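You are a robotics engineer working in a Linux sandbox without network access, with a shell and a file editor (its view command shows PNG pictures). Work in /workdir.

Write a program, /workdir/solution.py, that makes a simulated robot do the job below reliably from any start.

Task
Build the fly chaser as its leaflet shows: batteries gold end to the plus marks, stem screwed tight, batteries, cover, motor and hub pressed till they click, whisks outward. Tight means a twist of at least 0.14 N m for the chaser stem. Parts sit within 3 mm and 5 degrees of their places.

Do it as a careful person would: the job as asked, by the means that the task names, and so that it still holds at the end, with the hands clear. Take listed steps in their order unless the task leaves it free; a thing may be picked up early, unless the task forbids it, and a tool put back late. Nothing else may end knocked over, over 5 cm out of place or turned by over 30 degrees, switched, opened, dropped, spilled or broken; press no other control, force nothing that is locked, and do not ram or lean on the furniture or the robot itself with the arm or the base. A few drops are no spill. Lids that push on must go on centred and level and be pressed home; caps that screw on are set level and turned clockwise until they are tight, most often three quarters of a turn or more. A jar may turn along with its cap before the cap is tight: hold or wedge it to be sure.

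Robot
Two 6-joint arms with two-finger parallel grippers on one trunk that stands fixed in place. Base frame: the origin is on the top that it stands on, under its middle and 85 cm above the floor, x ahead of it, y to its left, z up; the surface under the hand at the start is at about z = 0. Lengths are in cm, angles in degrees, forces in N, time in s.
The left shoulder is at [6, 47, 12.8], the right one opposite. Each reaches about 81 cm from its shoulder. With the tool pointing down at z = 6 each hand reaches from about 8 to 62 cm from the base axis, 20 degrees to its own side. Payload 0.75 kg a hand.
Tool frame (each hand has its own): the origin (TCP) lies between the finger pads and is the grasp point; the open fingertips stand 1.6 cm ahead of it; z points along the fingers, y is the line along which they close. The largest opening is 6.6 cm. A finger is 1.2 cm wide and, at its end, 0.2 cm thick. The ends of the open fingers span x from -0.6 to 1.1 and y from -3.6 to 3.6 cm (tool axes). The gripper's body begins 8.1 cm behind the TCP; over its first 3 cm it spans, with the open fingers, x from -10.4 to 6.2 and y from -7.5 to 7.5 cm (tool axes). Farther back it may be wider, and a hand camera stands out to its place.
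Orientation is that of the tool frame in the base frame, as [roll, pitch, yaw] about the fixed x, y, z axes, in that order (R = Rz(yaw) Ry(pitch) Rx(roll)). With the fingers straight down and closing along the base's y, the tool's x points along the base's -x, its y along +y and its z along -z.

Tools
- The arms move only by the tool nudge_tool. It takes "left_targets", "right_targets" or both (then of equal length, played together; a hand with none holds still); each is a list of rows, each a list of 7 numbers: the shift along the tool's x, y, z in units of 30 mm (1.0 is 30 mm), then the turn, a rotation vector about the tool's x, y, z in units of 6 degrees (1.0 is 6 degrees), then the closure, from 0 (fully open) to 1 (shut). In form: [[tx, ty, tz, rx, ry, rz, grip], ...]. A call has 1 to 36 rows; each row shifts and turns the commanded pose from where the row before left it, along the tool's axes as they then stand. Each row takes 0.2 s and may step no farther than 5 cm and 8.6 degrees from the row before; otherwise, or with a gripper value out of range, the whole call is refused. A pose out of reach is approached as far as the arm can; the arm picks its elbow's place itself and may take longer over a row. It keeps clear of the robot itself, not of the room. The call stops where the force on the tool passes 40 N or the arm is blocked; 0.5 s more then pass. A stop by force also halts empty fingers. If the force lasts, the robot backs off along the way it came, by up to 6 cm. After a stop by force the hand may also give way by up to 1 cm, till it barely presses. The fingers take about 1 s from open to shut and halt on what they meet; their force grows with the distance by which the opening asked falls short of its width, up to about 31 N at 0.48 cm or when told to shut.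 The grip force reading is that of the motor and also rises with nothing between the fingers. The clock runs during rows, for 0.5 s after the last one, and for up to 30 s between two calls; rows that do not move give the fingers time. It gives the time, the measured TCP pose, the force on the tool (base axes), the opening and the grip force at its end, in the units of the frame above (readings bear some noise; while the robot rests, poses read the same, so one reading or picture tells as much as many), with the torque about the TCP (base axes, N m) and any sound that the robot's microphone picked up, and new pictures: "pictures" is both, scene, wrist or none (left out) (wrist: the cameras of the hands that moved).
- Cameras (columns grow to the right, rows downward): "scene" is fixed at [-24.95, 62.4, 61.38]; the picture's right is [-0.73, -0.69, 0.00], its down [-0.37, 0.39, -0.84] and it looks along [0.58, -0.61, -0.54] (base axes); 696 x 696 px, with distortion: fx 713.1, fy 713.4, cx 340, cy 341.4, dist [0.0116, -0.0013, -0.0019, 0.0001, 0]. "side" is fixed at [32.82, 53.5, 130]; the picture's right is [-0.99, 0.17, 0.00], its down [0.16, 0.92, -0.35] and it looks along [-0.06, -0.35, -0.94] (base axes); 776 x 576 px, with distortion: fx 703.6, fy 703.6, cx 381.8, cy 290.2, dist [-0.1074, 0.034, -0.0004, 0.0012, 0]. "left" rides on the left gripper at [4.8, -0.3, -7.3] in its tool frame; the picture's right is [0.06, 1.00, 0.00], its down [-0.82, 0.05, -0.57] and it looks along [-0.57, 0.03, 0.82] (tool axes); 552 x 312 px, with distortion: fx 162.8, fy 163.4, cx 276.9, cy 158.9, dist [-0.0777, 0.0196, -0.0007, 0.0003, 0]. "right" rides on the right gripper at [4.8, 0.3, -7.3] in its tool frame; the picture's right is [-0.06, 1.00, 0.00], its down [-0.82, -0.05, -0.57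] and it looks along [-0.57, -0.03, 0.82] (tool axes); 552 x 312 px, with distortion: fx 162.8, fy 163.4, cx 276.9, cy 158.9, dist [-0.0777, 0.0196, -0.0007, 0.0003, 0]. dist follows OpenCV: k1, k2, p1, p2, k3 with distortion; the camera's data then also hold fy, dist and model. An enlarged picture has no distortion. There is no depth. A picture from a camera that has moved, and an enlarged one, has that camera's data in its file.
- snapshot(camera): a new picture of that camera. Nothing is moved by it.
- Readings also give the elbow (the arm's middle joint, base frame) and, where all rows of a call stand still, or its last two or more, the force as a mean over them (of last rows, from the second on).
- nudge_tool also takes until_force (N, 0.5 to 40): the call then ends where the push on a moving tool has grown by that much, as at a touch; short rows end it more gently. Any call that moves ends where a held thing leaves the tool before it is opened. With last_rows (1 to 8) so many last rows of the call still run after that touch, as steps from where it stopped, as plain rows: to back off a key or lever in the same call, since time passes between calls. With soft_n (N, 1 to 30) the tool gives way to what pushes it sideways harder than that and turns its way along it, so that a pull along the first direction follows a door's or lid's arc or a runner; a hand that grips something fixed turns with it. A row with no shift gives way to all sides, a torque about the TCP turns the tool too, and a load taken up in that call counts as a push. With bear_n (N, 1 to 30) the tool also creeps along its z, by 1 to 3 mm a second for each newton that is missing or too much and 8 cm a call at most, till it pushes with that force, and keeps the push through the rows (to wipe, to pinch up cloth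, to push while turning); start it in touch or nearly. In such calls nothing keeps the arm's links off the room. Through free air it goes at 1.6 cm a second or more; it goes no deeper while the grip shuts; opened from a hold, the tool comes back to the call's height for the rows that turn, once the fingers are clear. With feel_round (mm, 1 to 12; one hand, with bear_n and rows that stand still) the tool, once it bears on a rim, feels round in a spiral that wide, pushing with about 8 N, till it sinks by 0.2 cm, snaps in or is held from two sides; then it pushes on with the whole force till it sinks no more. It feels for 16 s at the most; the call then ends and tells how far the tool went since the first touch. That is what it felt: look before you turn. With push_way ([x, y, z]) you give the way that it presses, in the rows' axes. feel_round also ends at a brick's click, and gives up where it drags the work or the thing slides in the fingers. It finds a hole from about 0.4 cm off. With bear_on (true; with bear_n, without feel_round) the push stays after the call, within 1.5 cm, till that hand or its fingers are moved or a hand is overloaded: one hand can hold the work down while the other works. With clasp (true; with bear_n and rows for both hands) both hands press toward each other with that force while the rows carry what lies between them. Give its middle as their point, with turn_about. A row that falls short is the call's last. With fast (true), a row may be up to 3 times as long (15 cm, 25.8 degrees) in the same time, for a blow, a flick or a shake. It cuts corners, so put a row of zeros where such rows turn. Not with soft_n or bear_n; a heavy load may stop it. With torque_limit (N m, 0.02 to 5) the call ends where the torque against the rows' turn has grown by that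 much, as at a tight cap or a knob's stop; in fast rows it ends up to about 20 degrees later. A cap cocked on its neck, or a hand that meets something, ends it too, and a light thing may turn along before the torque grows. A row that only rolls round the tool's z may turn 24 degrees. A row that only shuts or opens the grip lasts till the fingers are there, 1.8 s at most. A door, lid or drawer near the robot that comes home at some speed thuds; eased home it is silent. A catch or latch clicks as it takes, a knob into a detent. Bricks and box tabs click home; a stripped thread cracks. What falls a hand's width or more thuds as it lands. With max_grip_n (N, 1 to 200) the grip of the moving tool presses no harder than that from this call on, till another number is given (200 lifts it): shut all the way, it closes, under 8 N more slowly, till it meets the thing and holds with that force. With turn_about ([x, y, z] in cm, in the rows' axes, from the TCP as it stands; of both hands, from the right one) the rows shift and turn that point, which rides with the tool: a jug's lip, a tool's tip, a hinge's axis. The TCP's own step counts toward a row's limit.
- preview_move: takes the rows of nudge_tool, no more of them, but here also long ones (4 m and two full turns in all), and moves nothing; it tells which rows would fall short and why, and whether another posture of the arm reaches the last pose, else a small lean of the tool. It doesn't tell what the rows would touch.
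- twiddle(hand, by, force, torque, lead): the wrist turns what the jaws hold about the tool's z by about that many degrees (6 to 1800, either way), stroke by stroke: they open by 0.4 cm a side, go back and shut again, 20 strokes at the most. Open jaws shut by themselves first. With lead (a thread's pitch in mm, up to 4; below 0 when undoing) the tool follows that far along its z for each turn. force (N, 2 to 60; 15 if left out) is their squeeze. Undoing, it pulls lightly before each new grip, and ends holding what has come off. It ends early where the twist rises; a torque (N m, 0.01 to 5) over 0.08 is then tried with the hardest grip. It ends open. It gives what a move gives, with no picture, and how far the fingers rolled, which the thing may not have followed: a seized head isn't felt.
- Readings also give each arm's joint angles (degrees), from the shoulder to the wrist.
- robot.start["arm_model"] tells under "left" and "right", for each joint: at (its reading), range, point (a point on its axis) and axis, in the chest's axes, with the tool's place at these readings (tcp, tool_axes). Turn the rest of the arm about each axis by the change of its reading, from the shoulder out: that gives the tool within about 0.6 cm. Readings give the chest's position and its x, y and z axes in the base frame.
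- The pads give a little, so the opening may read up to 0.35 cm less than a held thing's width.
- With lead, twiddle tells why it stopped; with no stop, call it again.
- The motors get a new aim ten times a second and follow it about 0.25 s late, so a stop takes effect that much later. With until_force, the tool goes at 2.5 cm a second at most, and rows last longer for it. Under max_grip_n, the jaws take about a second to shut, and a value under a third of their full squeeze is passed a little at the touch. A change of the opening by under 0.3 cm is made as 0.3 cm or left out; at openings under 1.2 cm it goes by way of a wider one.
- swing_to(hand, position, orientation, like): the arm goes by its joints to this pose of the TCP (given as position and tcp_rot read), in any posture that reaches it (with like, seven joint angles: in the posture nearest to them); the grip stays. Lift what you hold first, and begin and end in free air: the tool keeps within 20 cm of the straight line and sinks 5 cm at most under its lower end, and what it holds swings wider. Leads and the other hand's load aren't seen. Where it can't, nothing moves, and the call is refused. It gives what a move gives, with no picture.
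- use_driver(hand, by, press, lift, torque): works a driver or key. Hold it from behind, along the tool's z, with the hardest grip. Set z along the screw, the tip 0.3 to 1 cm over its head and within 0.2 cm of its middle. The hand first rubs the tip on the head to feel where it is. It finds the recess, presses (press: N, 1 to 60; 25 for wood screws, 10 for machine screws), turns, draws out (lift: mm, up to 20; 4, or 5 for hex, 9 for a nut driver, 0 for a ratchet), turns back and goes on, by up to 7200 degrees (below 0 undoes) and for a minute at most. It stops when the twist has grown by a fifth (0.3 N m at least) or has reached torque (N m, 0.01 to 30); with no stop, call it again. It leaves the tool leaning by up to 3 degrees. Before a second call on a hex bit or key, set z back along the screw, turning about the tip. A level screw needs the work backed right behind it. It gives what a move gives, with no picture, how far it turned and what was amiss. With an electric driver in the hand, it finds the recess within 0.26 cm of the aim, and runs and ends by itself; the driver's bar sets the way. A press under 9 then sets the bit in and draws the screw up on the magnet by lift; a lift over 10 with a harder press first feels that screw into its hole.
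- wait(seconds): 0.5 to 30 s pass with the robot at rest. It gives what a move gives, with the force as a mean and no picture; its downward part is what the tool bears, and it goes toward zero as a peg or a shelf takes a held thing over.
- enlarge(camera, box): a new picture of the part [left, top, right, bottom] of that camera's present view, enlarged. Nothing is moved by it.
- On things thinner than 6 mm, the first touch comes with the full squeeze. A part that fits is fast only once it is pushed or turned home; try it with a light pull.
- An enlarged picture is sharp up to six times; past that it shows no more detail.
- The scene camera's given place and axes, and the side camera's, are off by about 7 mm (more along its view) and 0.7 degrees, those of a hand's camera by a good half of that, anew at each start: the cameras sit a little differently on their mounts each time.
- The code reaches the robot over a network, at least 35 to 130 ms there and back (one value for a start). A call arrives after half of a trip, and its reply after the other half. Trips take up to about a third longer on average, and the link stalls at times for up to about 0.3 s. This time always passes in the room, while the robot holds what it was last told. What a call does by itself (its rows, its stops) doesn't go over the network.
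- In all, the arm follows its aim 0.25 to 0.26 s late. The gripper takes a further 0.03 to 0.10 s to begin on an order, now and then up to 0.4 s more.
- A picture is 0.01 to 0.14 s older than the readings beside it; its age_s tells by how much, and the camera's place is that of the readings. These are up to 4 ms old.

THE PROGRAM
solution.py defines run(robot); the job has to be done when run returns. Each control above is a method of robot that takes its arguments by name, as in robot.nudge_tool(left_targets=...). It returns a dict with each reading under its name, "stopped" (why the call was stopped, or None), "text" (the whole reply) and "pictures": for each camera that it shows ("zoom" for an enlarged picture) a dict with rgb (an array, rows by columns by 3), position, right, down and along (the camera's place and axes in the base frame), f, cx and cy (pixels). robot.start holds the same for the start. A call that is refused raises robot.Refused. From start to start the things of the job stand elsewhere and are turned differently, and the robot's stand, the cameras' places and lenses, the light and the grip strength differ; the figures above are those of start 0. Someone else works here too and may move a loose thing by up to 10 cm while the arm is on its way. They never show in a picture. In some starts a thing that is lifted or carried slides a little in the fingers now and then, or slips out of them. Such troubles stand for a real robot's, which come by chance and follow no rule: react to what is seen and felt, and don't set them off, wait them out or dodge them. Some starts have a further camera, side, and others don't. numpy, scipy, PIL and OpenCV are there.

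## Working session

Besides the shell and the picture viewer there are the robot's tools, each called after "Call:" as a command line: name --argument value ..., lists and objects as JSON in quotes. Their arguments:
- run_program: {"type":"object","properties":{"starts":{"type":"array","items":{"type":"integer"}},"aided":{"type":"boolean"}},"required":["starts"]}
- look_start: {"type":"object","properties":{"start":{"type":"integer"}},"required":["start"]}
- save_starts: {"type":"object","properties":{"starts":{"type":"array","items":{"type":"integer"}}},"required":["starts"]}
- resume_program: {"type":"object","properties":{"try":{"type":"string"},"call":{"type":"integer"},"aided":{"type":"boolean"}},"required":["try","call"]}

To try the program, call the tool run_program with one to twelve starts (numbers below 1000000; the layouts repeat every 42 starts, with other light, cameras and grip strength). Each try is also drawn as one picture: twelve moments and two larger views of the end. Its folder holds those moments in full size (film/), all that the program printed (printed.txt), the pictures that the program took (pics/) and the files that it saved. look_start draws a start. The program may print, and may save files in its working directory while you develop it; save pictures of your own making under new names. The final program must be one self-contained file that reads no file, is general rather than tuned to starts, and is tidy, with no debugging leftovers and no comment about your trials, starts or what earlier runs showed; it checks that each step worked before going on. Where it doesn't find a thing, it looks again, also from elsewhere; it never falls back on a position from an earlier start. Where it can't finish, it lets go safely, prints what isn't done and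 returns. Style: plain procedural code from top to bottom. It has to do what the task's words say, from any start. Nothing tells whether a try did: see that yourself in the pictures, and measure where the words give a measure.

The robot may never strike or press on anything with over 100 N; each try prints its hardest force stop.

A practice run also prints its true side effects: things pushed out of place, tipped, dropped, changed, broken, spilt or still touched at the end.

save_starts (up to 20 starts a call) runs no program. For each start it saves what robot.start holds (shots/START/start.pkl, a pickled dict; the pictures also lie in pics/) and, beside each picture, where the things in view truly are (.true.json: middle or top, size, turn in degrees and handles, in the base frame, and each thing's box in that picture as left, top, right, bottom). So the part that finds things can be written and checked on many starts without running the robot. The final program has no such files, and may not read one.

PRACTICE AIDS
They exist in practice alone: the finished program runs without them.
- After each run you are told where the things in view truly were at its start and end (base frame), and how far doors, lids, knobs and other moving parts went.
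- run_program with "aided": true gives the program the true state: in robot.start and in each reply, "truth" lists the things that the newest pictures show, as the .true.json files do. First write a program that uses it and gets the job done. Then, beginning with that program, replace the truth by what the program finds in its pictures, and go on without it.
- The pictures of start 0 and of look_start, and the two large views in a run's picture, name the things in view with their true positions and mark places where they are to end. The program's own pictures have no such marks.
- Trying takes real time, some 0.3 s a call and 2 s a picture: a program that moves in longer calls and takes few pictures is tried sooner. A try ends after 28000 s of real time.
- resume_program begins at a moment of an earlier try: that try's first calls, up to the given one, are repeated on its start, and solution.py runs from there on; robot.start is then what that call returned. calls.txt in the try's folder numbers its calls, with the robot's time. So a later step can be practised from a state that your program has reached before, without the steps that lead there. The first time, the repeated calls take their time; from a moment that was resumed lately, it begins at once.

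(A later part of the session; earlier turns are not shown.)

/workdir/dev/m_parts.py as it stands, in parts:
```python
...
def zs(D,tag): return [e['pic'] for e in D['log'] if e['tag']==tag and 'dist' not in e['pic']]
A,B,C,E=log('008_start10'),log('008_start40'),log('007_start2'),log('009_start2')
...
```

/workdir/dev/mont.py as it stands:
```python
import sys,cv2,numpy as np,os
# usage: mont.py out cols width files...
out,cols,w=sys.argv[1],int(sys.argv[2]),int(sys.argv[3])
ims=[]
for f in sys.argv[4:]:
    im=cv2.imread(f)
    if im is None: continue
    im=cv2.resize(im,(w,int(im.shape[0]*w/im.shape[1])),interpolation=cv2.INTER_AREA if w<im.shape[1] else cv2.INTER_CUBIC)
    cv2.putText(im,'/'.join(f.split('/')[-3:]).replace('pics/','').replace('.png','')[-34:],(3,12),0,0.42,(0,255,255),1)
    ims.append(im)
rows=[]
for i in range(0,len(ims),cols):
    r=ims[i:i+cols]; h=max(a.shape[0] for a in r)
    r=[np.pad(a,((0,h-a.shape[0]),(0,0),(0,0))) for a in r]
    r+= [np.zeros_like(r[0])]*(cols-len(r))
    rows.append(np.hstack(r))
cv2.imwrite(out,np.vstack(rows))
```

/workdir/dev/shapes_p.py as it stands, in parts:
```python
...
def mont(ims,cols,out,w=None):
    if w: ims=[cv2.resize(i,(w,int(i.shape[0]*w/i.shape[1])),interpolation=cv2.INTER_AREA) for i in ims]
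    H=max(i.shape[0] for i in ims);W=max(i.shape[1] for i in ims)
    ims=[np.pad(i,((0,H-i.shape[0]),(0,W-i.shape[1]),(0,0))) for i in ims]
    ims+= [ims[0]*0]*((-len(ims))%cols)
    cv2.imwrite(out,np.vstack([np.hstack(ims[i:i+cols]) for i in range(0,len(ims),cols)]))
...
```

View /workdir/start0/pics/000_scene.png

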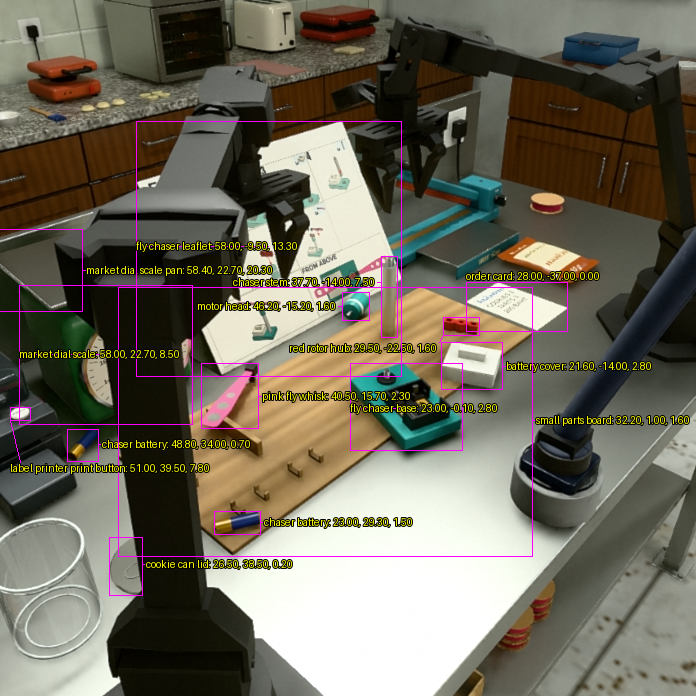

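```bash
cd /workdir && cat dev/tab.py && python3 dev/tab.py | cut -c1-260; cat dev/m_finger.py; cat dev/m_base.py; ls shots/0 shots/0/pics; cat shots/0/pics/*scene.true.json | head -80
```

```text
import json,glob,pickle
import collections
other=collections.Counter()
for s in range(42):
    try: st=pickle.load(open(f'shots/{s}/start.pkl','rb'))
    except: continue
    th={}
    for f in glob.glob(f'shots/{s}/pics/*.true.json'):
        for t in json.load(open(f))['things']:
            th[(t['name'],tuple(t['centre']))]=t
    r=lambda v:[round(float(a)) for a in v] if v is not None else None
    print('==',s,r(st['pictures']['scene']['position']),r(st['pictures'].get('side',{}).get('position')),r(st['left_position']),r(st['right_position']), [r(st['arm_model'][h]['point'][1]) for h in('left','right')], st['chest position'])
    o=[]
    for k,t in sorted(th.items()):
        n=t['name']
        if any(w in n for w in('chaser','fly whisk','battery cover','motor head','hub','parts board')):
            o.append(f"{n.split()[-1][:4]} {r(t['centre'])} y{t['yaw']:.0f} t{t['tilt']}".replace(', ',','))
        else: other[n]+=1
    print('  ','; '.join(o))
print(other)
== 0 [-25, 62, 61] [33, 54, 130] [31, 17, 25] [34, -11, 26] [[6, 47, 0], [6, -47, 0]] [0.01, 0.02, 12.79]
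   cove [22,-14,3] y-156 t0; batt [23,29,2] y61 t11; batt [49,34,1] y117 t6; stem [38,-14,8] y90 t0; base [23,0,3] y-18 t2; leaf [58,-10,13] y-90 t0; head [46,-15,2] y20 t90; whis [33,30,2] y146 t90; whis [40,16,2] y116 t1; hub [30,-22,2] y-155 t0; boar [32,1,
== 1 [-24, -61, 77] [-1, -11, 112] [27, 33, 35] [39, -47, 20] [[6, 47, 0], [6, -47, 0]] [0.01, 0.01, 12.8]
   cove [29,-14,3] y31 t0; batt [23,39,2] y77 t11; batt [28,43,1] y83 t16; stem [33,-4,8] y90 t0; base [22,5,3] y179 t0; head [38,-5,2] y-137 t90; whis [26,27,2] y-84 t14; whis [32,42,1] y93 t12; hub [17,-21,1] y84 t11
== 2 [3, -70, 80] [-14, -27, 141] [29, 35, 26] [39, -47, 20] [[6, 47, 0], [6, -47, 0]] [-0.01, -0.0, 12.82]
   cove [26,0,3] y-89 t0; batt [22,40,2] y-120 t11; batt [23,46,2] y43 t11; stem [38,1,8] y91 t0; base [26,21,3] y-24 t0; head [44,10,2] y-117 t90; whis [32,37,2] y-89 t0; whis [38,38,2] y-89 t0; hub [29,-7,2] y36 t0
== 3 [113, -38, 142] [-13, 48, 84] [36, 27, 23] [35, -4, 22] [[6, 47, 0], [6, -47, 0]] [-0.01, 0.0, 12.8]
   cove [27,-9,3] y-113 t0; batt [22,38,1] y-78 t18; batt [28,26,2] y95 t11; stem [38,-9,8] y90 t0; base [27,13,3] y12 t0; leaf [57,-5,13] y-90 t0; head [42,-4,2] y-111 t90; whis [32,27,2] y-90 t0; whis [40,18,1] y-99 t9; hub [34,-24,2] y27 t0; boar [32,6,2] y
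== 4 [91, 37, 112] [7, -18, 99] [37, 27, 27] [29, -2, 22] [[6, 47, 0], [6, -47, 0]] [0.01, -0.01, 12.8]
   cove [34,-23,3] y160 t0; batt [21,38,1] y98 t13; batt [26,19,2] y-112 t0; stem [38,-9,8] y90 t0; base [20,8,3] y-156 t4; leaf [58,-4,13] y-90 t0; head [37,6,2] y113 t90; whis [32,27,2] y-90 t0; whis [42,34,1] y123 t9; hub [24,-20,2] y-15 t0; boar [32,6,2] y
== 5 [-28, -83, 112] [2, -25, 113] [36, 42, 29] [39, -47, 20] [[6, 47, 0], [6, -47, 0]] [0.02, -0.0, 12.8]
   cove [26,-3,3] y2 t0; batt [22,34,2] y-157 t11; batt [48,46,1] y-73 t22; stem [38,1,8] y90 t0; base [30,18,3] y-132 t0; head [39,-5,2] y166 t90; whis [32,37,2] y-90 t0; whis [39,37,2] y-90 t0; hub [23,-14,2] y149 t0
== 6 [-11, -31, 88] [-80, -109, 62] [34, 25, 28] [35, -5, 22] [[6, 47, 0], [6, -47, 0]] [-0.0, 0.0, 12.81]
   cove [20,-11,3] y58 t9; batt [30,28,2] y116 t11; batt [38,37,2] y-53 t11; stem [38,-9,8] y91 t0; base [25,11,3] y169 t0; leaf [58,-4,13] y-90 t0; head [41,6,2] y164 t90; whis [19,26,1] y87 t90; whis [41,23,2] y130 t72; hub [32,-14,2] y176 t0; boar [32,6,2] 
== 7 [-28, 50, 63] [-11, -6, 97] [34, 9, 25] [40, -30, 23] [[6, 47, 0], [6, -47, 0]] [-0.01, 0.01, 12.8]
   cove [25,-32,3] y-12 t0; batt [37,30,1] y-176 t136; batt [45,21,1] y-170 t16; stem [38,-19,8] y90 t0; base [21,-13,3] y165 t2; leaf [58,-15,13] y-88 t0; head [40,-24,2] y-165 t90; whis [25,21,1] y-29 t3; whis [39,17,2] y-90 t0; hub [36,-34,2] y-90 t0; boar 
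== 8 [-23, -50, 67] [7, 17, 100] [31, 28, 28] [34, -8, 22] [[6, 47, 0], [6, -47, 0]] [0.01, 0.0, 12.78]
   cove [25,-11,3] y-95 t0; batt [17,27,2] y-32 t11; batt [22,23,2] y-105 t11; stem [33,-9,8] y90 t0; base [16,10,3] y32 t4; leaf [51,-4,13] y-90 t0; head [34,8,2] y-116 t90; whis [27,27,2] y-90 t0; whis [34,27,2] y-90 t0; hub [23,-24,2] y36 t0; boar [27,6,2] 
== 9 [-33, -98, 123] [7, -13, 99] [36, 29, 26] [29, -2, 22] [[6, 47, 0], [6, -47, 0]] [-0.01, 0.02, 12.8]
   cove [24,-9,3] y150 t0; batt [20,38,1] y71 t132; batt [37,31,2] y104 t11; stem [38,-9,8] y90 t0; base [22,8,3] y-61 t0; leaf [57,-4,13] y-89 t0; head [40,-19,2] y-180 t90; whis [33,27,2] y-90 t0; whis [44,28,2] y-118 t90; hub [34,-20,2] y-19 t0; boar [33,6,
== 10 [-35, 53, 63] [-13, 6, 134] [35, 30, 28] [28, -7, 28] [[6, 47, 0], [6, -47, 0]] [-0.02, -0.0, 12.78]
   cove [15,-12,3] y56 t9; batt [11,33,1] y-86 t54; batt [22,34,2] y-77 t11; stem [33,-9,8] y90 t0; base [28,4,3] y-71 t0; leaf [54,-2,13] y-89 t0; head [35,-18,2] y-136 t90; whis [30,26,2] y-76 t0; whis [42,24,1] y-105 t178; hub [19,-25,2] y-47 t0; boar [27,6
== 11 [-72, -106, 97] [-13, -20, 137] [37, 30, 27] [35, -6, 22] [[6, 47, 0], [6, -47, 0]] [0.0, 0.01, 12.8]
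   cove [30,-10,3] y146 t0; batt [19,25,1] y-86 t56; batt [22,35,2] y-114 t11; stem [38,-9,8] y90 t0; base [24,6,3] y57 t0; leaf [58,-5,13] y-89 t0; head [46,-26,2] y-43 t90; whis [32,27,2] y-90 t0; whis [42,27,2] y-150 t10; hub [30,-21,2] y-69 t0; boar [32,6,
== 12 [84, 41, 116] [-112, -199, 148] [33, 13, 23] [32, -14, 22] [[6, 47, 0], [6, -47, 0]] [-0.02, -0.0, 12.79]
   cove [20,-18,3] y24 t10; batt [15,17,1] y-61 t115; batt [33,9,2] y169 t11; stem [38,-19,8] y90 t0; base [35,-4,3] y-173 t0; leaf [58,-14,13] y-90 t0; head [47,-27,2] y13 t90; whis [36,17,2] y-154 t90; whis [41,31,1] y175 t178; hub [32,-30,2] y-110 t0; boar 
== 13 [50, -38, 92] [-18, 2, 136] [34, 25, 25] [29, -1, 22] [[6, 47, 0], [6, -47, 0]] [0.01, 0.02, 12.79]
   cove [23,-9,3] y28 t0; batt [22,30,2] y128 t11; batt [24,39,1] y-57 t169; stem [38,-9,8] y90 t0; base [31,6,3] y44 t0; leaf [58,-4,13] y-90 t0; head [46,-23,2] y-51 t99; whis [32,23,2] y-54 t0; whis [44,27,1] y-63 t12; hub [32,-12,2] y-120 t0; boar [32,6,2]
== 14 [78, -14, 83] [3, -8, 102] [31, 29, 32] [29, 0, 22] [[6, 47, 0], [6, -47, 0]] [-0.0, 0.01, 12.82]
   cove [26,-16,3] y-177 t0; batt [26,38,1] y13 t79; batt [27,23,2] y-133 t11; stem [38,-9,8] y90 t0; base [35,14,3] y9 t0; leaf [59,-5,13] y-89 t0; head [48,-17,2] y-18 t90; whis [20,35,0] y88 t9; whis [38,29,1] y-162 t5; hub [20,-22,1] y87 t0; boar [32,6,2] 
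== 15 [-20, -59, 78] [1, 0, 111] [33, 42, 29] [39, -47, 20] [[6, 47, 0], [6, -47, 0]] [0.0, -0.0, 12.8]
   cove [27,0,3] y77 t0; batt [26,46,2] y26 t11; batt [27,30,2] y67 t34; stem [38,1,8] y90 t0; base [27,20,3] y170 t0; head [42,-13,2] y88 t90; whis [33,35,2] y86 t2; whis [39,37,2] y-90 t0; hub [30,-15,2] y-49 t0
== 16 [55, -61, 68] [-45, 60, 102] [31, 18, 25] [27, -10, 27] [[6, 47, 0], [6, -47, 0]] [0.01, 0.01, 12.8]
   cove [23,-19,3] y176 t0; batt [14,20,1] y53 t108; batt [45,28,1] y92 t11; stem [38,-14,8] y90 t0; base [36,0,3] y-98 t0; leaf [58,-7,13] y-87 t0; head [42,-28,2] y94 t90; whis [20,27,1] y111 t12; whis [28,20,1] y-82 t9; hub [31,-28,2] y91 t0; boar [32,1,2] 
== 17 [-50, -62, 84] [-17, 15, 137] [30, 29, 29] [29, -1, 22] [[6, 47, 0], [6, -47, 0]] [-0.01, 0.0, 12.8]
   cove [21,-5,3] y50 t0; batt [15,28,1] y-54 t74; batt [43,25,2] y72 t11; stem [38,-4,8] y90 t0; base [30,14,3] y125 t0; leaf [58,0,13] y-90 t0; head [45,-14,2] y-78 t76; whis [27,44,1] y107 t10; whis [39,32,2] y-90 t0; hub [28,-17,2] y86 t0; boar [32,11,2] y
== 18 [-15, 48, 79] [-23, 4, 128] [36, 22, 23] [27, -9, 28] [[6, 47, 0], [6, -47, 0]] [-0.01, 0.01, 12.82]
   cove [23,-16,3] y-27 t0; batt [23,35,1] y-14 t124; batt [25,22,2] y-89 t6; stem [38,-14,8] y90 t0; base [30,2,3] y115 t0; head [40,5,2] y-134 t90; whis [32,22,2] y-90 t0; whis [44,20,1] y-70 t12; hub [23,-25,2] y140 t0; boar [32,1,2] y-90 t0
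== 19 [84, -15, 68] [-10, 21, 98] [31, 32, 26] [29, 0, 22] [[6, 47, 0], [6, -47, 0]] [0.01, -0.01, 12.81]
   cove [26,-3,3] y-27 t0; batt [18,45,1] y-122 t79; batt [21,28,2] y119 t11; stem [38,-4,8] y90 t0; base [22,19,3] y-179 t2; leaf [56,0,13] y-90 t0; head [40,1,2] y-171 t90; whis [31,41,1] y99 t20; whis [35,30,2] y3 t0; hub [25,-18,2] y27 t0; boar [32,11,2] y
== 20 [82, 66, 108] [7, 19, 103] [30, 19, 29] [34, -7, 22] [[6, 47, 0], [6, -47, 0]] [-0.01, 0.02, 12.8]
   cove [23,-12,3] y-165 t0; batt [21,28,2] y-95 t11; batt [37,41,1] y-164 t136; stem [36,-9,8] y88 t0; base [22,3,3] y-164 t2; leaf [58,-5,13] y-89 t0; head [40,-14,2] y122 t90; whis [23,39,1] y35 t7; whis [41,22,1] y-120 t5; hub [26,-22,2] y-62 t0; boar [31,
== 21 [-29, -70, 118] [-6, -6, 113] [29, 30, 34] [39, -47, 20] [[6, 47, 0], [6, -47, 0]] [0.0, 0.01, 12.8]
   cove [26,2,3] y81 t0; batt [15,31,1] y105 t79; batt [35,53,1] y-32 t72; stem [38,1,8] y90 t0; base [22,17,3] y123 t0; head [42,-3,2] y121 t90; whis [32,34,2] y-102 t2; whis [46,40,1] y-95 t90; hub [30,-7,2] y-179 t0
== 22 [-22, -62, 72] [-9, 3, 107] [34, 47, 29] [39, -47, 20] [[6, 47, 0], [6, -47, 0]] [-0.01, -0.02, 12.79]
   cove [30,2,3] y33 t0; batt [17,36,1] y-58 t88; batt [25,32,2] y-90 t4; stem [38,1,8] y90 t0; base [34,21,3] y-6 t0; head [40,9,2] y126 t90; whis [32,41,2] y-78 t4; whis [39,37,2] y-90 t0; hub [29,-13,2] y-113 t0
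== 23 [-21, 42, 79] [51, 7, 134] [33, 25, 26] [28, -4, 26] [[6, 47, 0], [6, -47, 0]] [0.02, 0.01, 12.8]
   cove [20,-9,3] y57 t9; batt [20,25,1] y14 t13; batt [41,19,2] y-20 t11; stem [38,-9,8] y90 t0; base [25,6,3] y-172 t1; leaf [56,-4,13] y-88 t0; head [40,-17,2] y53 t90; whis [25,20,2] y171 t15; whis [43,30,2] y131 t1; hub [20,-25,1] y-164 t14; boar [32,6,2]
== 24 [34, 86, 62] [-12, -1, 100] [29, 20, 27] [34, -7, 22] [[6, 47, 0], [6, -47, 0]] [0.01, -0.0, 12.83]
   cove [30,-12,3] y-161 t0; batt [21,30,2] y-62 t11; batt [34,44,1] y-172 t132; stem [38,-9,8] y90 t0; base [30,10,3] y100 t0; leaf [58,-4,13] y-90 t0; head [40,-24,2] y127 t90; whis [32,27,2] y-90 t0; whis [39,27,2] y-90 t0; hub [33,-24,2] y-137 t0; boar [32
== 25 [94, -60, 95] [-10, -14, 136] [34, 24, 26] [29, -1, 22] [[6, 47, 0], [6, -47, 0]] [0.02, -0.02, 12.8]
   cove [35,-16,3] y-168 t0; batt [20,27,1] y94 t0; batt [27,29,2] y104 t11; stem [38,-9,8] y90 t0; base [29,10,3] y-139 t0; leaf [58,-4,13] y-90 t0; head [45,-24,2] y-71 t78; whis [32,27,2] y-90 t0; whis [39,27,2] y-90 t0; hub [26,-15,2] y124 t0; boar [32,6,2
== 26 [84, 80, 86] [5, 2, 99] [31, 17, 23] [34, -11, 22] [[6, 47, 0], [6, -47, 0]] [-0.01, -0.01, 12.8]
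   cove [27,-10,3] y-89 t0; batt [24,18,2] y135 t11; batt [44,29,1] y14 t17; stem [38,-9,8] y91 t0; base [24,6,3] y120 t0; leaf [58,-5,13] y-85 t0; head [40,2,2] y-130 t90; whis [32,27,2] y-108 t1; whis [38,27,2] y-89 t0; hub [29,-24,2] y-90 t0; boar [32,6,2] 
== 27 [90, -7, 66] [-2, -14, 97] [33, 11, 23] [31, -16, 23] [[6, 47, 0], [6, -47, 0]] [-0.02, 0.01, 12.81]
   cove [29,-15,3] y-84 t0; batt [21,15,2] y83 t11; batt [25,21,2] y-91 t6; stem [38,-14,8] y90 t0; base [20,1,3] y-107 t7; leaf [59,-8,13] y-87 t0; head [43,-23,2] y-135 t90; whis [31,18,2] y-94 t0; whis [41,18,2] y104 t5; hub [31,-24,2] y55 t0; boar [32,1,2]
== 28 [70, -76, 90] [9, -7, 98] [35, 22, 23] [28, -4, 25] [[6, 47, 0], [6, -47, 0]] [0.01, 0.01, 12.81]
   cove [24,-11,3] y-162 t0; batt [22,30,2] y114 t0; batt [50,23,1] y80 t167; stem [38,-9,8] y90 t0; base [27,4,3] y-179 t0; leaf [58,-4,13] y-90 t0; head [47,-9,2] y0 t90; whis [32,28,2] y76 t5; whis [39,27,2] y-90 t0; hub [31,-24,2] y-163 t0; boar [32,6,2] y
== 29 [-23, 69, 108] [46, 25, 97] [33, 12, 22] [31, -17, 23] [[6, 47, 0], [6, -47, 0]] [0.0, 0.0, 12.79]
   cove [34,-22,3] y-77 t0; batt [16,28,1] y89 t29; batt [26,36,2] y71 t11; stem [38,-9,8] y90 t0; base [24,-8,3] y15 t1; leaf [59,-5,13] y-90 t0; head [43,-15,2] y113 t90; whis [24,17,1] y-43 t5; whis [32,27,2] y-90 t0; hub [23,-21,2] y172 t0; boar [32,6,2] y
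== 30 [73, 44, 78] [8, -3, 103] [32, 27, 23] [35, -4, 22] [[6, 47, 0], [6, -47, 0]] [0.02, -0.01, 12.8]
   cove [20,-24,2] y88 t6; batt [22,31,2] y-114 t11; batt [31,29,2] y89 t11; stem [38,-9,8] y90 t0; base [21,5,3] y-45 t5; leaf [58,-4,13] y-90 t0; head [47,-11,2] y16 t90; whis [39,37,1] y95 t13; whis [44,30,1] y96 t6; hub [32,-10,2] y26 t0; boar [32,6,2] y-9
== 31 [86, -18, 71] [-18, -3, 130] [35, 23, 23] [34, -9, 22] [[6, 47, 0], [6, -47, 0]] [-0.01, 0.0, 12.79]
   cove [30,-8,3] y-117 t0; batt [24,36,2] y108 t11; batt [27,26,2] y-4 t11; stem [38,-9,8] y90 t0; base [33,7,3] y139 t0; leaf [58,-4,13] y-91 t0; head [42,-20,2] y131 t90; whis [32,27,2] y-90 t0; whis [43,25,1] y106 t5; hub [32,-21,2] y-19 t0; boar [32,6,2] 
== 32 [-20, 43, 78] [-18, -20, 131] [32, 14, 23] [32, -14, 23] [[6, 47, 0], [6, -47, 0]] [0.01, -0.02, 12.8]
   cove [24,-19,3] y1 t0; batt [18,28,1] y-106 t116; batt [21,20,2] y127 t11; stem [38,-19,8] y90 t0; base [33,-1,3] y89 t0; leaf [56,-15,13] y-87 t0; head [41,-3,2] y-176 t90; whis [32,17,2] y-90 t0; whis [40,18,2] y-100 t1; hub [29,-33,2] y26 t0; boar [32,-4
== 33 [70, -22, 83] [-4, -28, 129] [34, 30, 26] [29, -2, 22] [[6, 47, 0], [6, -47, 0]] [0.01, -0.02, 12.78]
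   cove [32,-9,3] y-95 t0; batt [28,33,2] y-93 t11; batt [51,20,1] y-101 t162; stem [38,-9,8] y91 t0; base [34,12,3] y-171 t0; leaf [59,-5,13] y-87 t0; head [40,-22,2] y-142 t90; whis [20,26,1] y-99 t12; whis [32,28,2] y-89 t0; hub [30,-19,2] y-115 t0; boar [3
== 34 [-9, -40, 84] [-7, 22, 101] [35, 24, 23] [34, -11, 22] [[6, 47, 0], [6, -47, 0]] [-0.02, -0.01, 12.81]
   cove [29,-18,3] y41 t0; batt [21,28,2] y-154 t11; batt [22,39,1] y-166 t137; stem [33,-9,8] y90 t0; base [16,-1,3] y-172 t2; leaf [53,-4,13] y-90 t0; head [37,-17,2] y172 t90; whis [30,36,1] y71 t12; whis [37,22,1] y-87 t9; hub [15,-17,1] y54 t15; boar [27,
== 35 [69, 39, 76] [-12, 10, 95] [28, 22, 31] [33, -11, 22] [[6, 47, 0], [6, -47, 0]] [0.0, 0.03, 12.81]
   cove [21,-10,3] y20 t0; batt [20,32,1] y-1 t15; batt [23,26,2] y27 t11; stem [38,-9,8] y90 t0; base [21,3,3] y15 t3; leaf [56,-4,13] y-89 t0; head [36,-21,2] y133 t90; whis [32,27,2] y-90 t0; whis [39,27,2] y-90 t0; hub [28,-27,1] y19 t90; boar [32,6,2] y-9
== 36 [88, -24, 114] [3, -11, 96] [32, 16, 23] [33, -12, 22] [[6, 47, 0], [6, -47, 0]] [0.0, -0.01, 12.79]
   cove [21,-25,2] y3 t6; batt [27,23,2] y-96 t11; batt [30,36,2] y179 t0; stem [38,-9,8] y91 t0; base [31,8,3] y-80 t0; leaf [58,-4,13] y-94 t0; head [39,-4,2] y165 t90; whis [32,27,2] y-89 t0; whis [39,19,2] y-91 t11; hub [33,-25,2] y-9 t0; boar [32,6,2] y-8
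== 37 [-27, -51, 81] [-3, 11, 111] [28, 31, 31] [40, -47, 20] [[6, 47, 0], [6, -47, 0]] [0.0, -0.01, 12.8]
   cove [26,0,3] y-90 t0; batt [27,44,2] y-86 t11; batt [33,38,2] y39 t11; stem [38,1,8] y90 t0; base [25,15,3] y58 t0; head [41,7,2] y-96 t90; whis [20,45,0] y68 t10; whis [42,47,0] y-5 t9; hub [28,-12,2] y-87 t0; boar [32,16,2] y-90 t0
== 38 [120, -8, 146] [-16, -20, 128] [32, 14, 23] [34, -9, 22] [[6, 47, 0], [6, -47, 0]] [-0.01, 0.01, 12.8]
   cove [29,-15,3] y-91 t0; batt [21,29,2] y-69 t11; batt [50,17,1] y122 t121; stem [38,-14,8] y90 t0; base [21,7,3] y134 t5; leaf [58,-9,13] y-89 t0; head [43,-6,2] y40 t90; whis [33,29,2] y-105 t3; whis [41,24,2] y-95 t1; hub [26,-28,2] y-21 t0; boar [32,1,2
== 39 [82, 50, 119] [-11, -24, 132] [29, 20, 28] [33, -12, 25] [[6, 47, 0], [6, -47, 0]] [-0.01, -0.01, 12.8]
   cove [24,-14,3] y-26 t0; batt [21,26,2] y-150 t11; batt [29,17,2] y-70 t11; stem [38,-14,8] y90 t0; base [29,7,3] y-5 t0; leaf [59,-9,13] y-90 t0; head [45,-27,2] y-54 t76; whis [33,32,1] y80 t13; whis [44,25,1] y-75 t90; hub [32,-22,2] y-148 t0; boar [32,1
== 40 [112, -7, 97] [-19, 18, 129] [36, 21, 23] [28, -6, 28] [[6, 47, 0], [6, -47, 0]] [-0.01, -0.0, 12.8]
   cove [29,-9,3] y-3 t0; batt [25,22,2] y-90 t4; batt [27,36,2] y-78 t11; stem [38,-9,8] y90 t0; base [22,11,3] y-10 t2; leaf [59,-5,13] y-90 t0; head [39,-23,2] y-166 t90; whis [32,27,2] y-90 t0; whis [41,21,2] y91 t90; hub [28,-27,1] y165 t90; boar [32,6,2]
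== 41 [70, -36, 74] [0, 0, 99] [34, 25, 23] [28, -8, 26] [[6, 47, 0], [6, -47, 0]] [-0.01, -0.01, 12.8]
   cove [20,-21,3] y113 t8; batt [21,20,2] y-29 t11; batt [27,21,2] y120 t11; stem [38,-9,8] y90 t0; base [22,5,3] y131 t0; leaf [58,-5,13] y-89 t0; head [38,-24,2] y173 t90; whis [32,27,2] y-90 t0; whis [42,25,1] y-101 t9; hub [35,-15,2] y166 t0; boar [32,6,2
Counter({'market dial scale pan': 39, 'cookie can lid': 36, 'market dial scale': 34, 'label printer print button': 30, 'order card': 22, 'label printer roll cover': 15, 'impulse bag sealer press arm': 11, 'wafer rolls bag': 8, 'impulse bag sealer': 7, 'impulse
exec(open('/workdir/dev/shapes_p.py').read())
import pickle,time,json
D=pickle.load(open('/workdir/runs/009_start2/log.pkl','rb'));L=D['log']
def tcp(h,r): return pose(Rotation.from_euler('xyz',r[h+'_tcp_rot'],degrees=True).as_matrix(),r[h+'_position'])
MOUNT={'left':pose(rot([-28.05,-26.48,83.54]),(4.77,-.27,-7.37)),'right':pose(rot([-26.78,-28.58,90.17]),(4.8,.27,-7.37))}
def undist(p):
    K=np.array([[p['f'],0,p['cx']],[0,p['fy'],p['cy']],[0,0,1]]);K2=K.copy();K2[1,1]=p['f']
    return {**p,'rgb':cv2.undistort(p['rgb'],K,p['dist'],None,K2)}
par=dict(xa=-.1,xb=.9,za=1.55,zb=1.55,y0=0,xc=-1.8,xd=1.8,yo=2.05,yj=.4)
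def finger(p,o):
    g=type('P',(),p); s=[]
    for k in(-1,1):
        c=np.array([(g.xa,g.y0,g.za),(g.xa,g.y0+.08,g.za),(g.xb,g.y0,g.zb),(g.xb,g.y0+.08,g.zb),(g.xc,g.yj,-3),(g.xc,g.yo,-3),(g.xd,g.yj,-3),(g.xd,g.yo,-3)])
        s.append((BLACK,(c+[0,o/2,0])*[1,k,1]))
    return s
if __name__=='__main__':
  # joint fit: one mount per hand/start, shape shared
  from scipy.optimize import least_squares
  groups=[]
  for h in('left','right'):
    groups.append([h,[(mkview(e['pic']),e['r'][h+'_opening']) for e in L if e['tag']=='finger' and e['r'][h+'_opening']>.3 and e['hand']==h],MOUNT[h].copy()])
  for s in range(3,42):
    st=pickle.load(open(f'/workdir/shots/{s}/start.pkl','rb'))
    for h in('left','right'): groups.append([h,[(mkview(undist(st['pictures'][h])),st[h+'_opening'])],MOUNT[h].copy()])
  keys=list(par); info=spread(.3,.4)
  for it in range(14):
    H=np.eye(len(keys))/.5**2;g=np.zeros(len(keys));back=[];ms=[]
    for G in groups:
        h,vs,M=G;Js=[];es=[];ws=[]
        for v,o in vs:
            v['T']=M; sh=make_shape(finger(par,o));b=dict(shape=sh,T=np.eye(4))
            l=outline(v,b,[b],300)
            k=l['local'][:,2]>-2.3
            l={a:c[k] for a,c in l.items()}
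            sc=v['f']/360
            edge_scores(v,l,int(6+24*sc*(it<6)));e,w,sl,wd=pull(v,b,l,max(1,14*sc*.72**it))
            dP=[(np.concatenate([c for _,c in finger({**par,k:par[k]+1e-3},o)])-sh['points'])/1e-3 for k in keys]
            E=sh['edges'][l['edge']];t=l['part'][:,None]
            Jp=np.column_stack([np.sum((d[E[:,0]]*(1-t)+d[E[:,1]]*t)*sl,1) for d in dP])
            Js.append(np.c_[-sl,-np.radians(np.cross(wd-M[:3,3],sl)),Jp]);es.append(e);ws.append(w);ms.append(w.mean())
        J=np.vstack(Js);e=np.concatenate(es);w=np.concatenate(ws)/6
        A=J.T@(J*w[:,None]);bb=J.T@(e*w);A[:6,:6]+=info;bb[:6]+=info@gap(M,MOUNT[h]);Ai=np.linalg.inv(A[:6,:6])
        H+=A[6:,6:]-A[6:,:6]@Ai@A[:6,6:];g+=bb[6:]-A[6:,:6]@Ai@bb[:6];back.append((G,Ai,A[:6,6:],bb[:6]))
    s=np.linalg.solve(H,g)
    for k,d in zip(keys,s):par[k]+=d
    for G,Ai,B,bb in back:G[2]=moved(G[2],Ai@(bb-B@s))
    print(np.mean(ms),np.round(ms[:14],1))
  print({k:round(float(v),3) for k,v in par.items()},np.sqrt(np.diag(np.linalg.inv(H))))
  for h in MOUNT:
    d=np.array([gap(MOUNT[h],G[2]) for G in groups if G[0]==h]);print(h,d.mean(0),d.std(0),d[0])
  ims=[]
  for G in groups[:2]:
    for v,o in G[1][::3]:
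        v['T']=G[2];ims.append(draw(v,[dict(shape=make_shape(finger(par,o)),T=np.eye(4),used=True)]))
  mont(ims,2,'/tmp/m.png',800)
exec(open('/workdir/dev/shapes_p.py').read())
import pickle,time,json
L=pickle.load(open('/workdir/runs/007_start2/log.pkl','rb'))['log']
def loadpic(f):
    p=json.load(open(f[:-3]+'json'));p['rgb']=cv2.imread(f)[...,::-1];return p
par=dict(L=7.3,W=4.5,H=2.2,fil=.25,x0=-6.32,x1=.45,w=2.98,t=.25,top=4.2,g0=-4.14,g1=-1.72,sx=4.62,dr=1.4,dh=2.5,sr=.36,sh=3.9,by=1.52,gx0=-2.85,gx1=-.5,gw=.68,fw=2.7,cx=-1.3,cw=.25,ch=.3,cy=.75,ct=.2,cz=1.3,kx=2.55,kw=.35,kz=1.5,px=-2.2,py=.0)
def build(p):
    g=type('P',(),p)
    s=[(TEAL,box((-g.L,g.L),(-g.W,g.W),(0,g.H),g.fil)),
       (BLACK,box((g.x0,g.x0+g.t),(-g.w,g.w),(g.H,g.top))),(BLACK,box((g.x1-g.t,g.x1),(-g.w,g.w),(g.H,g.top))),
       (BLACK,box((g.x0+.1,g.x1-.1),(-g.fw,g.fw),(g.H-.1,g.H+.01))),
       (BLACK,lathe([(g.dr,g.H),(g.dr,g.dh-.05),(g.dr-.05,g.dh)],(g.sx,0))),(STEEL,lathe([(g.sr,g.dh),(g.sr,g.sh-.12),(g.sr-.1,g.sh)],(g.sx,0),16))]
    m=(g.x0+g.x1)/2
    for k in(-1,1):
        s+=[(BLACK,box((g.x0,g.g0),(k*(g.w-g.t),k*g.w),(g.H,g.top))),(BLACK,box((g.g1,g.x1),(k*(g.w-g.t),k*g.w),(g.H,g.top))),
            (GOLD,box((g.gx0,g.gx1),(k*g.by-g.gw,k*g.by+g.gw),(g.H,g.H+.02)))]
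        for cx in(g.cx,2*m-g.cx):
            s+=[(BLACK,box((cx-g.cw,cx+g.cw),(k*g.by-g.cy,k*g.by+g.cy),(g.H,g.H+g.ch)))]
            s+=[(BLACK,box((cx-g.cw,cx+g.cw),(k*g.by+j*g.cy,k*g.by+j*(g.cy+g.ct)),(g.H,g.H+g.cz))) for j in(-1,1)]
        s+=[(STEEL,box((m+j*g.kx,m+j*(g.kx+.4)),(k*g.by-g.kw,k*g.by+g.kw),(g.H+.3,g.H+g.kz))) for j in(-1,1)]
    return s
sh=make_shape(build(par))
T0=pose(rot(-24*Z),(25.8,20.7,.8))
obs=[]
pics=[e['pic'] for e in L if e['tag'] in('base','holder') and 'dist' not in e['pic']]+[loadpic(f'/workdir/runs/004_start2/pics/0{i}_zoom.png') for i in('01','10')]
for p in pics:
        v=mkview(p); b=dict(shape=sh,T=T0.copy(),info=spread(1.5,4))
        slide_to(v,b,[b],70); fit([v],[b],24); fit([v],[b],12)
        obs.append(([v],b,[]))
if __name__=='__main__':
    par=fit_dims(build,par,[k for k in par if k not in('L','top','px','py')],[o for o in obs if o[1]['match']>.15],8,3)
    for o in obs: fit(o[0],[o[1]],8);print(round(o[1]['match'],2),gap(T0,o[1]['T']))
    mont([draw(o[0][0],[o[1]]) for o in obs[9:16:2]]+[draw(obs[-2][0][0],[obs[-2][1]])[380:1080,:1200]],2,'/tmp/m.png',900)
shots/0:
pics
start.pkl

shots/0/pics:
000_left.json
000_left.png
000_left.true.json
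000_right.json
000_right.png
000_right.true.json
000_scene.json
000_scene.png
000_scene.true.json
000_side.json
000_side.png
000_side.true.json
{"time_s": 0.0, "things": [{"name": "fly chaser base", "centre": [23.0, -0.1, 2.8], "size": [14.6, 9.0, 4.2], "yaw": -18.0, "tilt": 2, "foot_top_z": [0.4, 5.2], "box": [350, 363, 462, 450]}, {"name": "pink fly whisk", "centre": [33.4, 30.1, 2.0], "size": [14.7, 2.8, 2.8], "yaw": 146.0, "tilt": 90, "foot_top_z": [0.1, 3.8]}, {"name": "pink fly whisk", "centre": [40.5, 15.7, 2.3], "size": [14.7, 2.8, 2.8], "yaw": 116.0, "tilt": 1, "foot_top_z": [0.8, 3.9], "box": [201, 363, 258, 428]}, {"name": "chaser battery", "centre": [23.0, 29.3, 1.5], "size": [5.0, 1.4, 1.5], "yaw": 61.0, "tilt": 11, "foot_top_z": [0.7, 2.4], "box": [214, 511, 260, 534]}, {"name": "chaser battery", "centre": [48.8, 34.0, 0.7], "size": [5.0, 1.4, 1.5], "yaw": 117.0, "tilt": 6, "foot_top_z": [-0.1, 1.5], "box": [67, 429, 98, 461]}, {"name": "battery cover", "centre": [21.6, -14.0, 2.8], "size": [7.5, 6.7, 3.9], "yaw": -156.0, "tilt": 0, "foot_top_z": [0.8, 4.7], "box": [441, 342, 502, 389]}, {"name": "chaser stem", "centre": [37.7, -14.0, 7.5], "size": [2.2, 2.2, 13.4], "yaw": 90.0, "tilt": 0, "foot_top_z": [0.8, 14.2], "box": [381, 256, 397, 337]}, {"name": "motor head", "centre": [46.2, -15.2, 1.6], "size": [3.4, 3.4, 5.7], "yaw": 20.0, "tilt": 90, "foot_top_z": [-0.4, 3.7], "box": [342, 292, 369, 320]}, {"name": "red rotor hub", "centre": [29.5, -22.5, 1.6], "size": [5.4, 1.8, 1.6], "yaw": -155.0, "tilt": 0, "foot_top_z": [0.8, 2.4], "box": [443, 317, 479, 335]}, {"name": "market dial scale pan", "centre": [58.4, 22.7, 20.3], "moves": "slides", "axis": [0.0, 0.0, -1.0], "now": 0.0, "shut_open": [0.0, 1.6], "box": [-10, 229, 82, 311]}, {"name": "small parts board",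 "centre": [32.2, 1.0, 1.6], "size": [62.0, 23.0, 3.1], "yaw": -90.0, "tilt": 0, "foot_top_z": [0.0, 3.1], "box": [118, 287, 532, 556]}, {"name": "fly chaser leaflet", "centre": [58.0, -9.5, 13.3], "size": [42.0, 19.3, 26.5], "yaw": -90.0, "tilt": 0, "foot_top_z": [0.0, 26.5], "box": [136, 121, 401, 376]}, {"name": "market dial scale", "centre": [58.0, 22.7, 8.5], "size": [17.0, 16.7, 17.0], "yaw": -94.0, "tilt": 0, "foot_top_z": [0.0, 17.0], "box": [19, 285, 192, 424]}, {"name": "cookie can lid", "centre": [26.5, 38.5, 0.2], "size": [8.7, 8.7, 0.4], "yaw": 90.0, "tilt": 0, "foot_top_z": [0.0, 0.4], "box": [109, 537, 142, 595]}, {"name": "label printer print button", "centre": [51.0, 39.5, 7.8], "moves": "slides", "axis": [0.0, 0.0, -1.0], "now": -0.0, "shut_open": [0.0, 0.2], "box": [10, 407, 30, 420]}, {"name": "order card", "centre": [28.0, -37.0, 0.0], "size": [10.0, 14.0, 0.1], "yaw": -90.0, "tilt": 0, "foot_top_z": [0.0, 0.1], "box": [466, 282, 567, 331]}]}
```

```bash
cd /workdir && python3 dev/mont.py /tmp/m.png 4 480 $(for i in 0 1 2 3 4 5 6 7 8 9 10 11; do ls shots/$i/pics/*scene.png; done); ls runs/004_start2/pics | head -60
```

```text
000_left.json
000_left.png
000_right.json
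000_right.png
000_scene.json
000_scene.png
000_side.json
000_side.png
001_zoom.json
001_zoom.png
002_zoom.json
002_zoom.png
003_zoom.json
003_zoom.png
004_zoom.json
004_zoom.png
005_zoom.json
005_zoom.png
006_zoom.json
006_zoom.png
007_zoom.json
007_zoom.png
008_zoom.json
008_zoom.png
009_zoom.json
009_zoom.png
010_zoom.json
010_zoom.png
011_zoom.json
011_zoom.png
012_zoom.json
012_zoom.png
013_zoom.json
013_zoom.png
014_zoom.json
014_zoom.png
015_zoom.json
015_zoom.png
016_zoom.json
016_zoom.png
017_zoom.json
017_zoom.png
018_zoom.json
018_zoom.png
```

View /tmp/m.png

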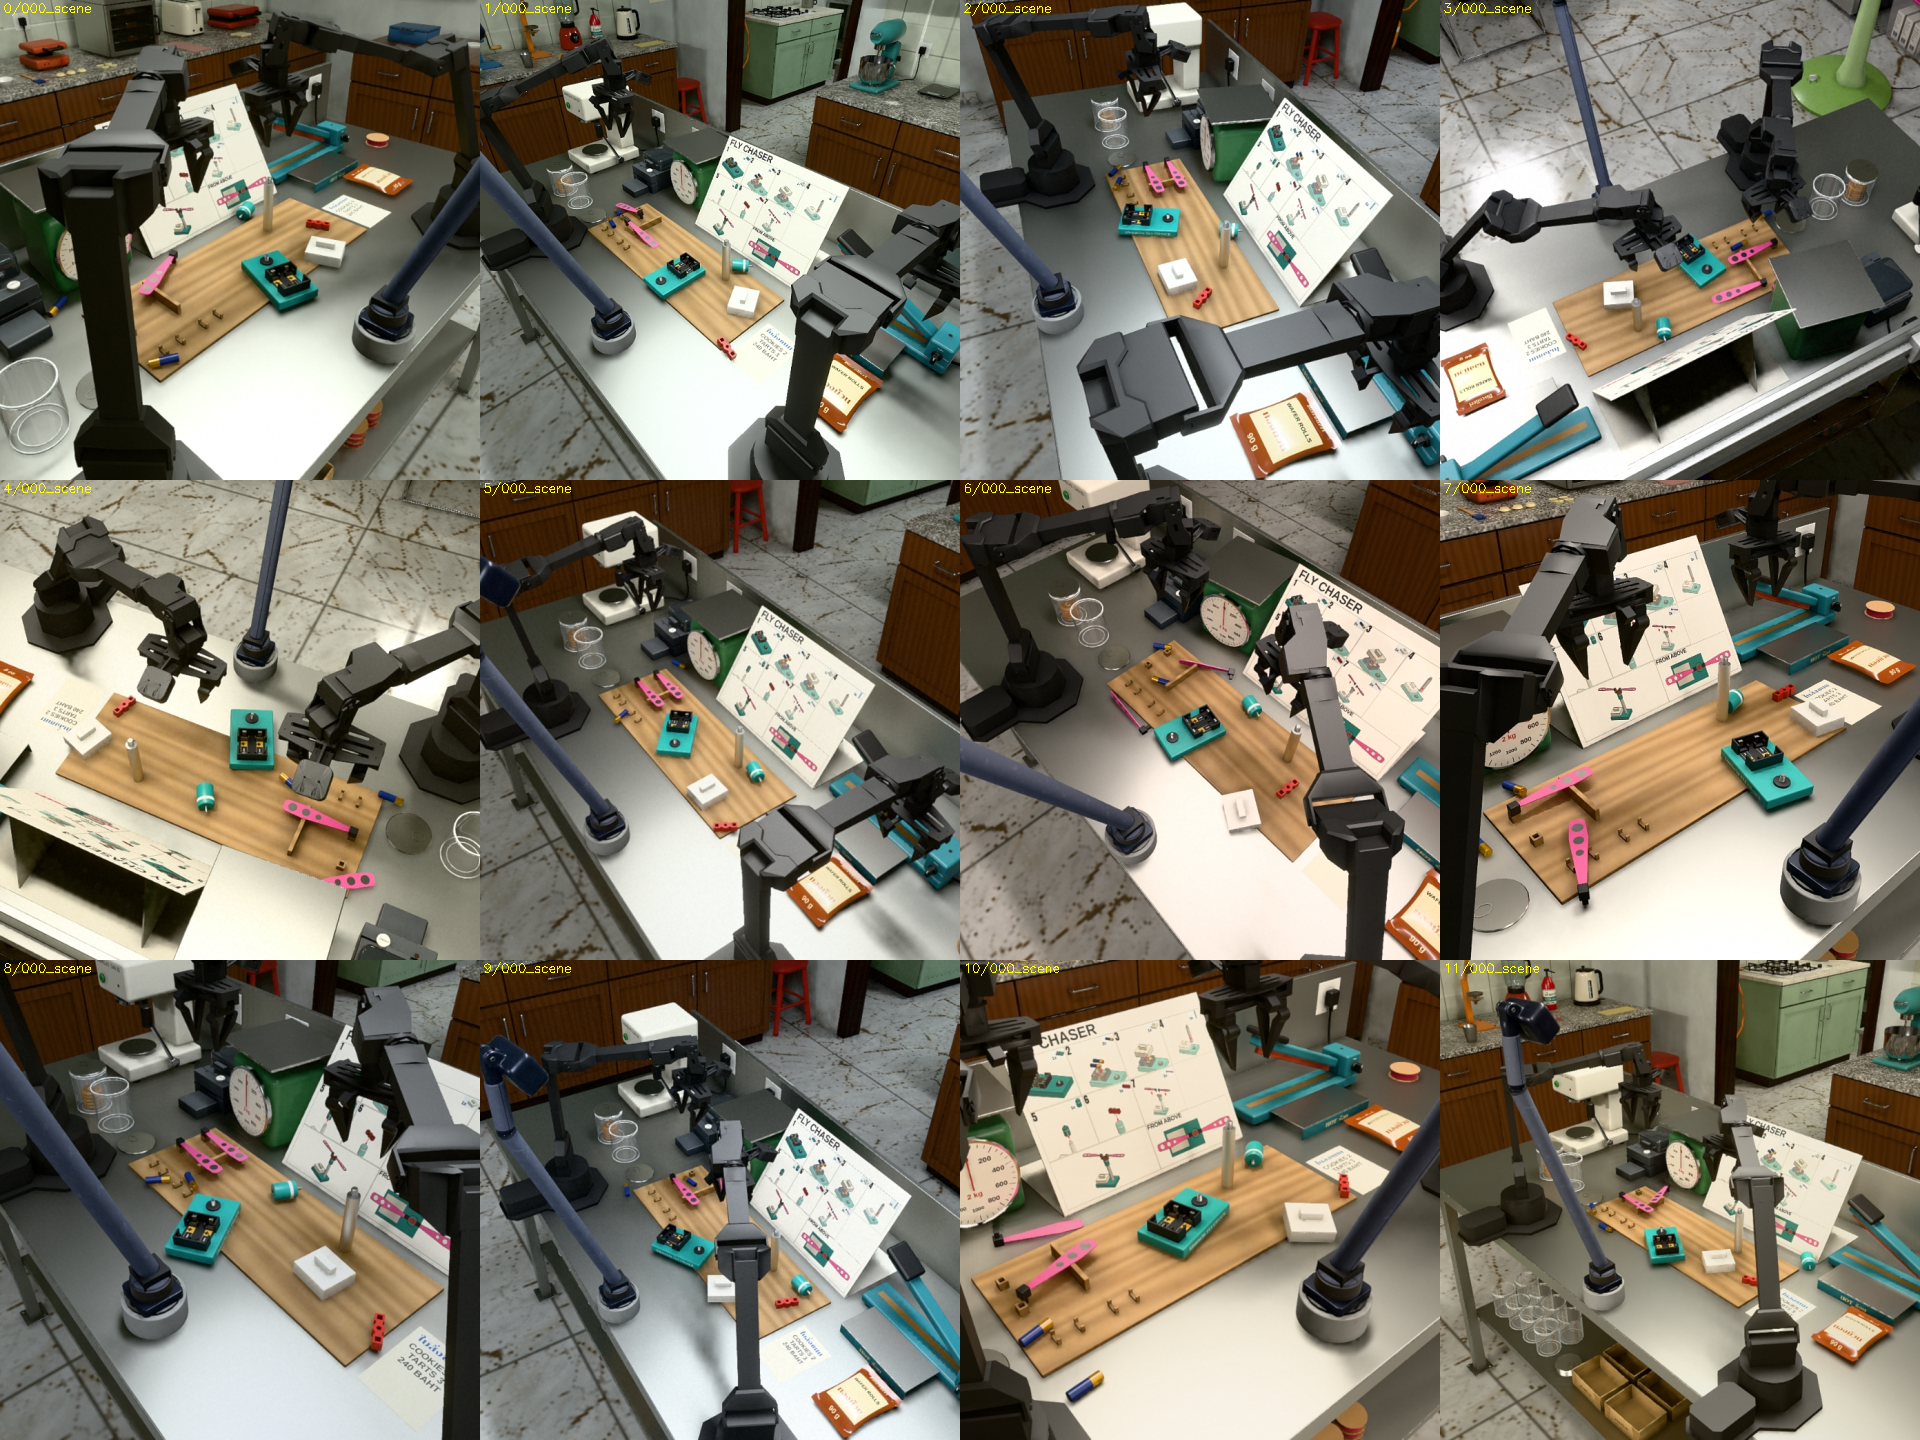

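```bash
cd /workdir && cat > dev/m_whisk.py <<'EOF'
import sys
sys.argv=sys.argv[:1]
src=open('/workdir/dev/m_parts.py').read().split("ims=[]")[0]
exec(src)
print([ (e['tag']) for e in A['log']],[ (e['tag']) for e in B['log']],[ (e['tag']) for e in C['log']])
ims=[p['rgb'][...,::-1] for p in zs(C,'whisk')[::2]+zs(C,'plug')[::2]+zs(A,'plug')[::2]+zs(B,'plug')[::2]+zs(B,'whisk')[::2]]
mont(ims,4,'/tmp/m.png',480)
EOF
python3 dev/m_whisk.py
```

```text
['hub', 'hub', 'hub', 'hub', 'hub', 'hub', 'hub', 'hub', 'hub', 'hub', 'hub', 'hub', 'hub', 'hub', 'motor', 'motor', 'motor', 'motor', 'motor', 'motor', 'motor', 'motor', 'motor', 'motor', 'whisk', 'whisk', 'whisk', 'whisk', 'whisk', 'whisk', 'plug', 'plug', 'plug', 'plug', 'plug', 'plug', 'plug', 'plug', 'plug', 'plug', 'plug', 'plug', 'whisk', 'whisk', 'whisk', 'whisk', 'whisk', 'whisk', 'plug', 'plug', 'plug', 'plug', 'plug', 'plug', 'plug', 'plug', 'plug', 'plug', 'plug', 'plug'] ['hub', 'hub', 'hub', 'hub', 'hub', 'hub', 'hub', 'hub', 'hub', 'hub', 'hub', 'hub', 'hub', 'hub', 'motor', 'motor', 'motor', 'motor', 'motor', 'motor', 'motor', 'motor', 'motor', 'motor', 'whisk', 'whisk', 'whisk', 'whisk', 'whisk', 'whisk', 'plug', 'plug', 'plug', 'plug', 'plug', 'plug', 'plug', 'plug', 'plug', 'plug', 'plug', 'plug', 'whisk', 'whisk', 'whisk', 'whisk', 'whisk', 'whisk', 'plug', 'plug', 'plug', 'plug', 'plug', 'plug', 'plug', 'plug', 'plug', 'plug', 'plug', 'plug'] ['base', 'base', 'base', 'base', 'base', 'base', 'base', 'base', 'base', 'base', 'base', 'base', 'base', 'base', 'base', 'base', 'base', 'base', 'holder', 'holder', 'holder', 'holder', 'holder', 'holder', 'holder', 'holder', 'holder', 'holder', 'holder', 'holder', 'holder', 'holder', 'stud', 'stud', 'stud', 'stud', 'batt', 'batt', 'batt', 'batt', 'whisk', 'whisk', 'whisk',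 'whisk', 'whisk', 'whisk', 'plug', 'plug', 'plug', 'plug']
```

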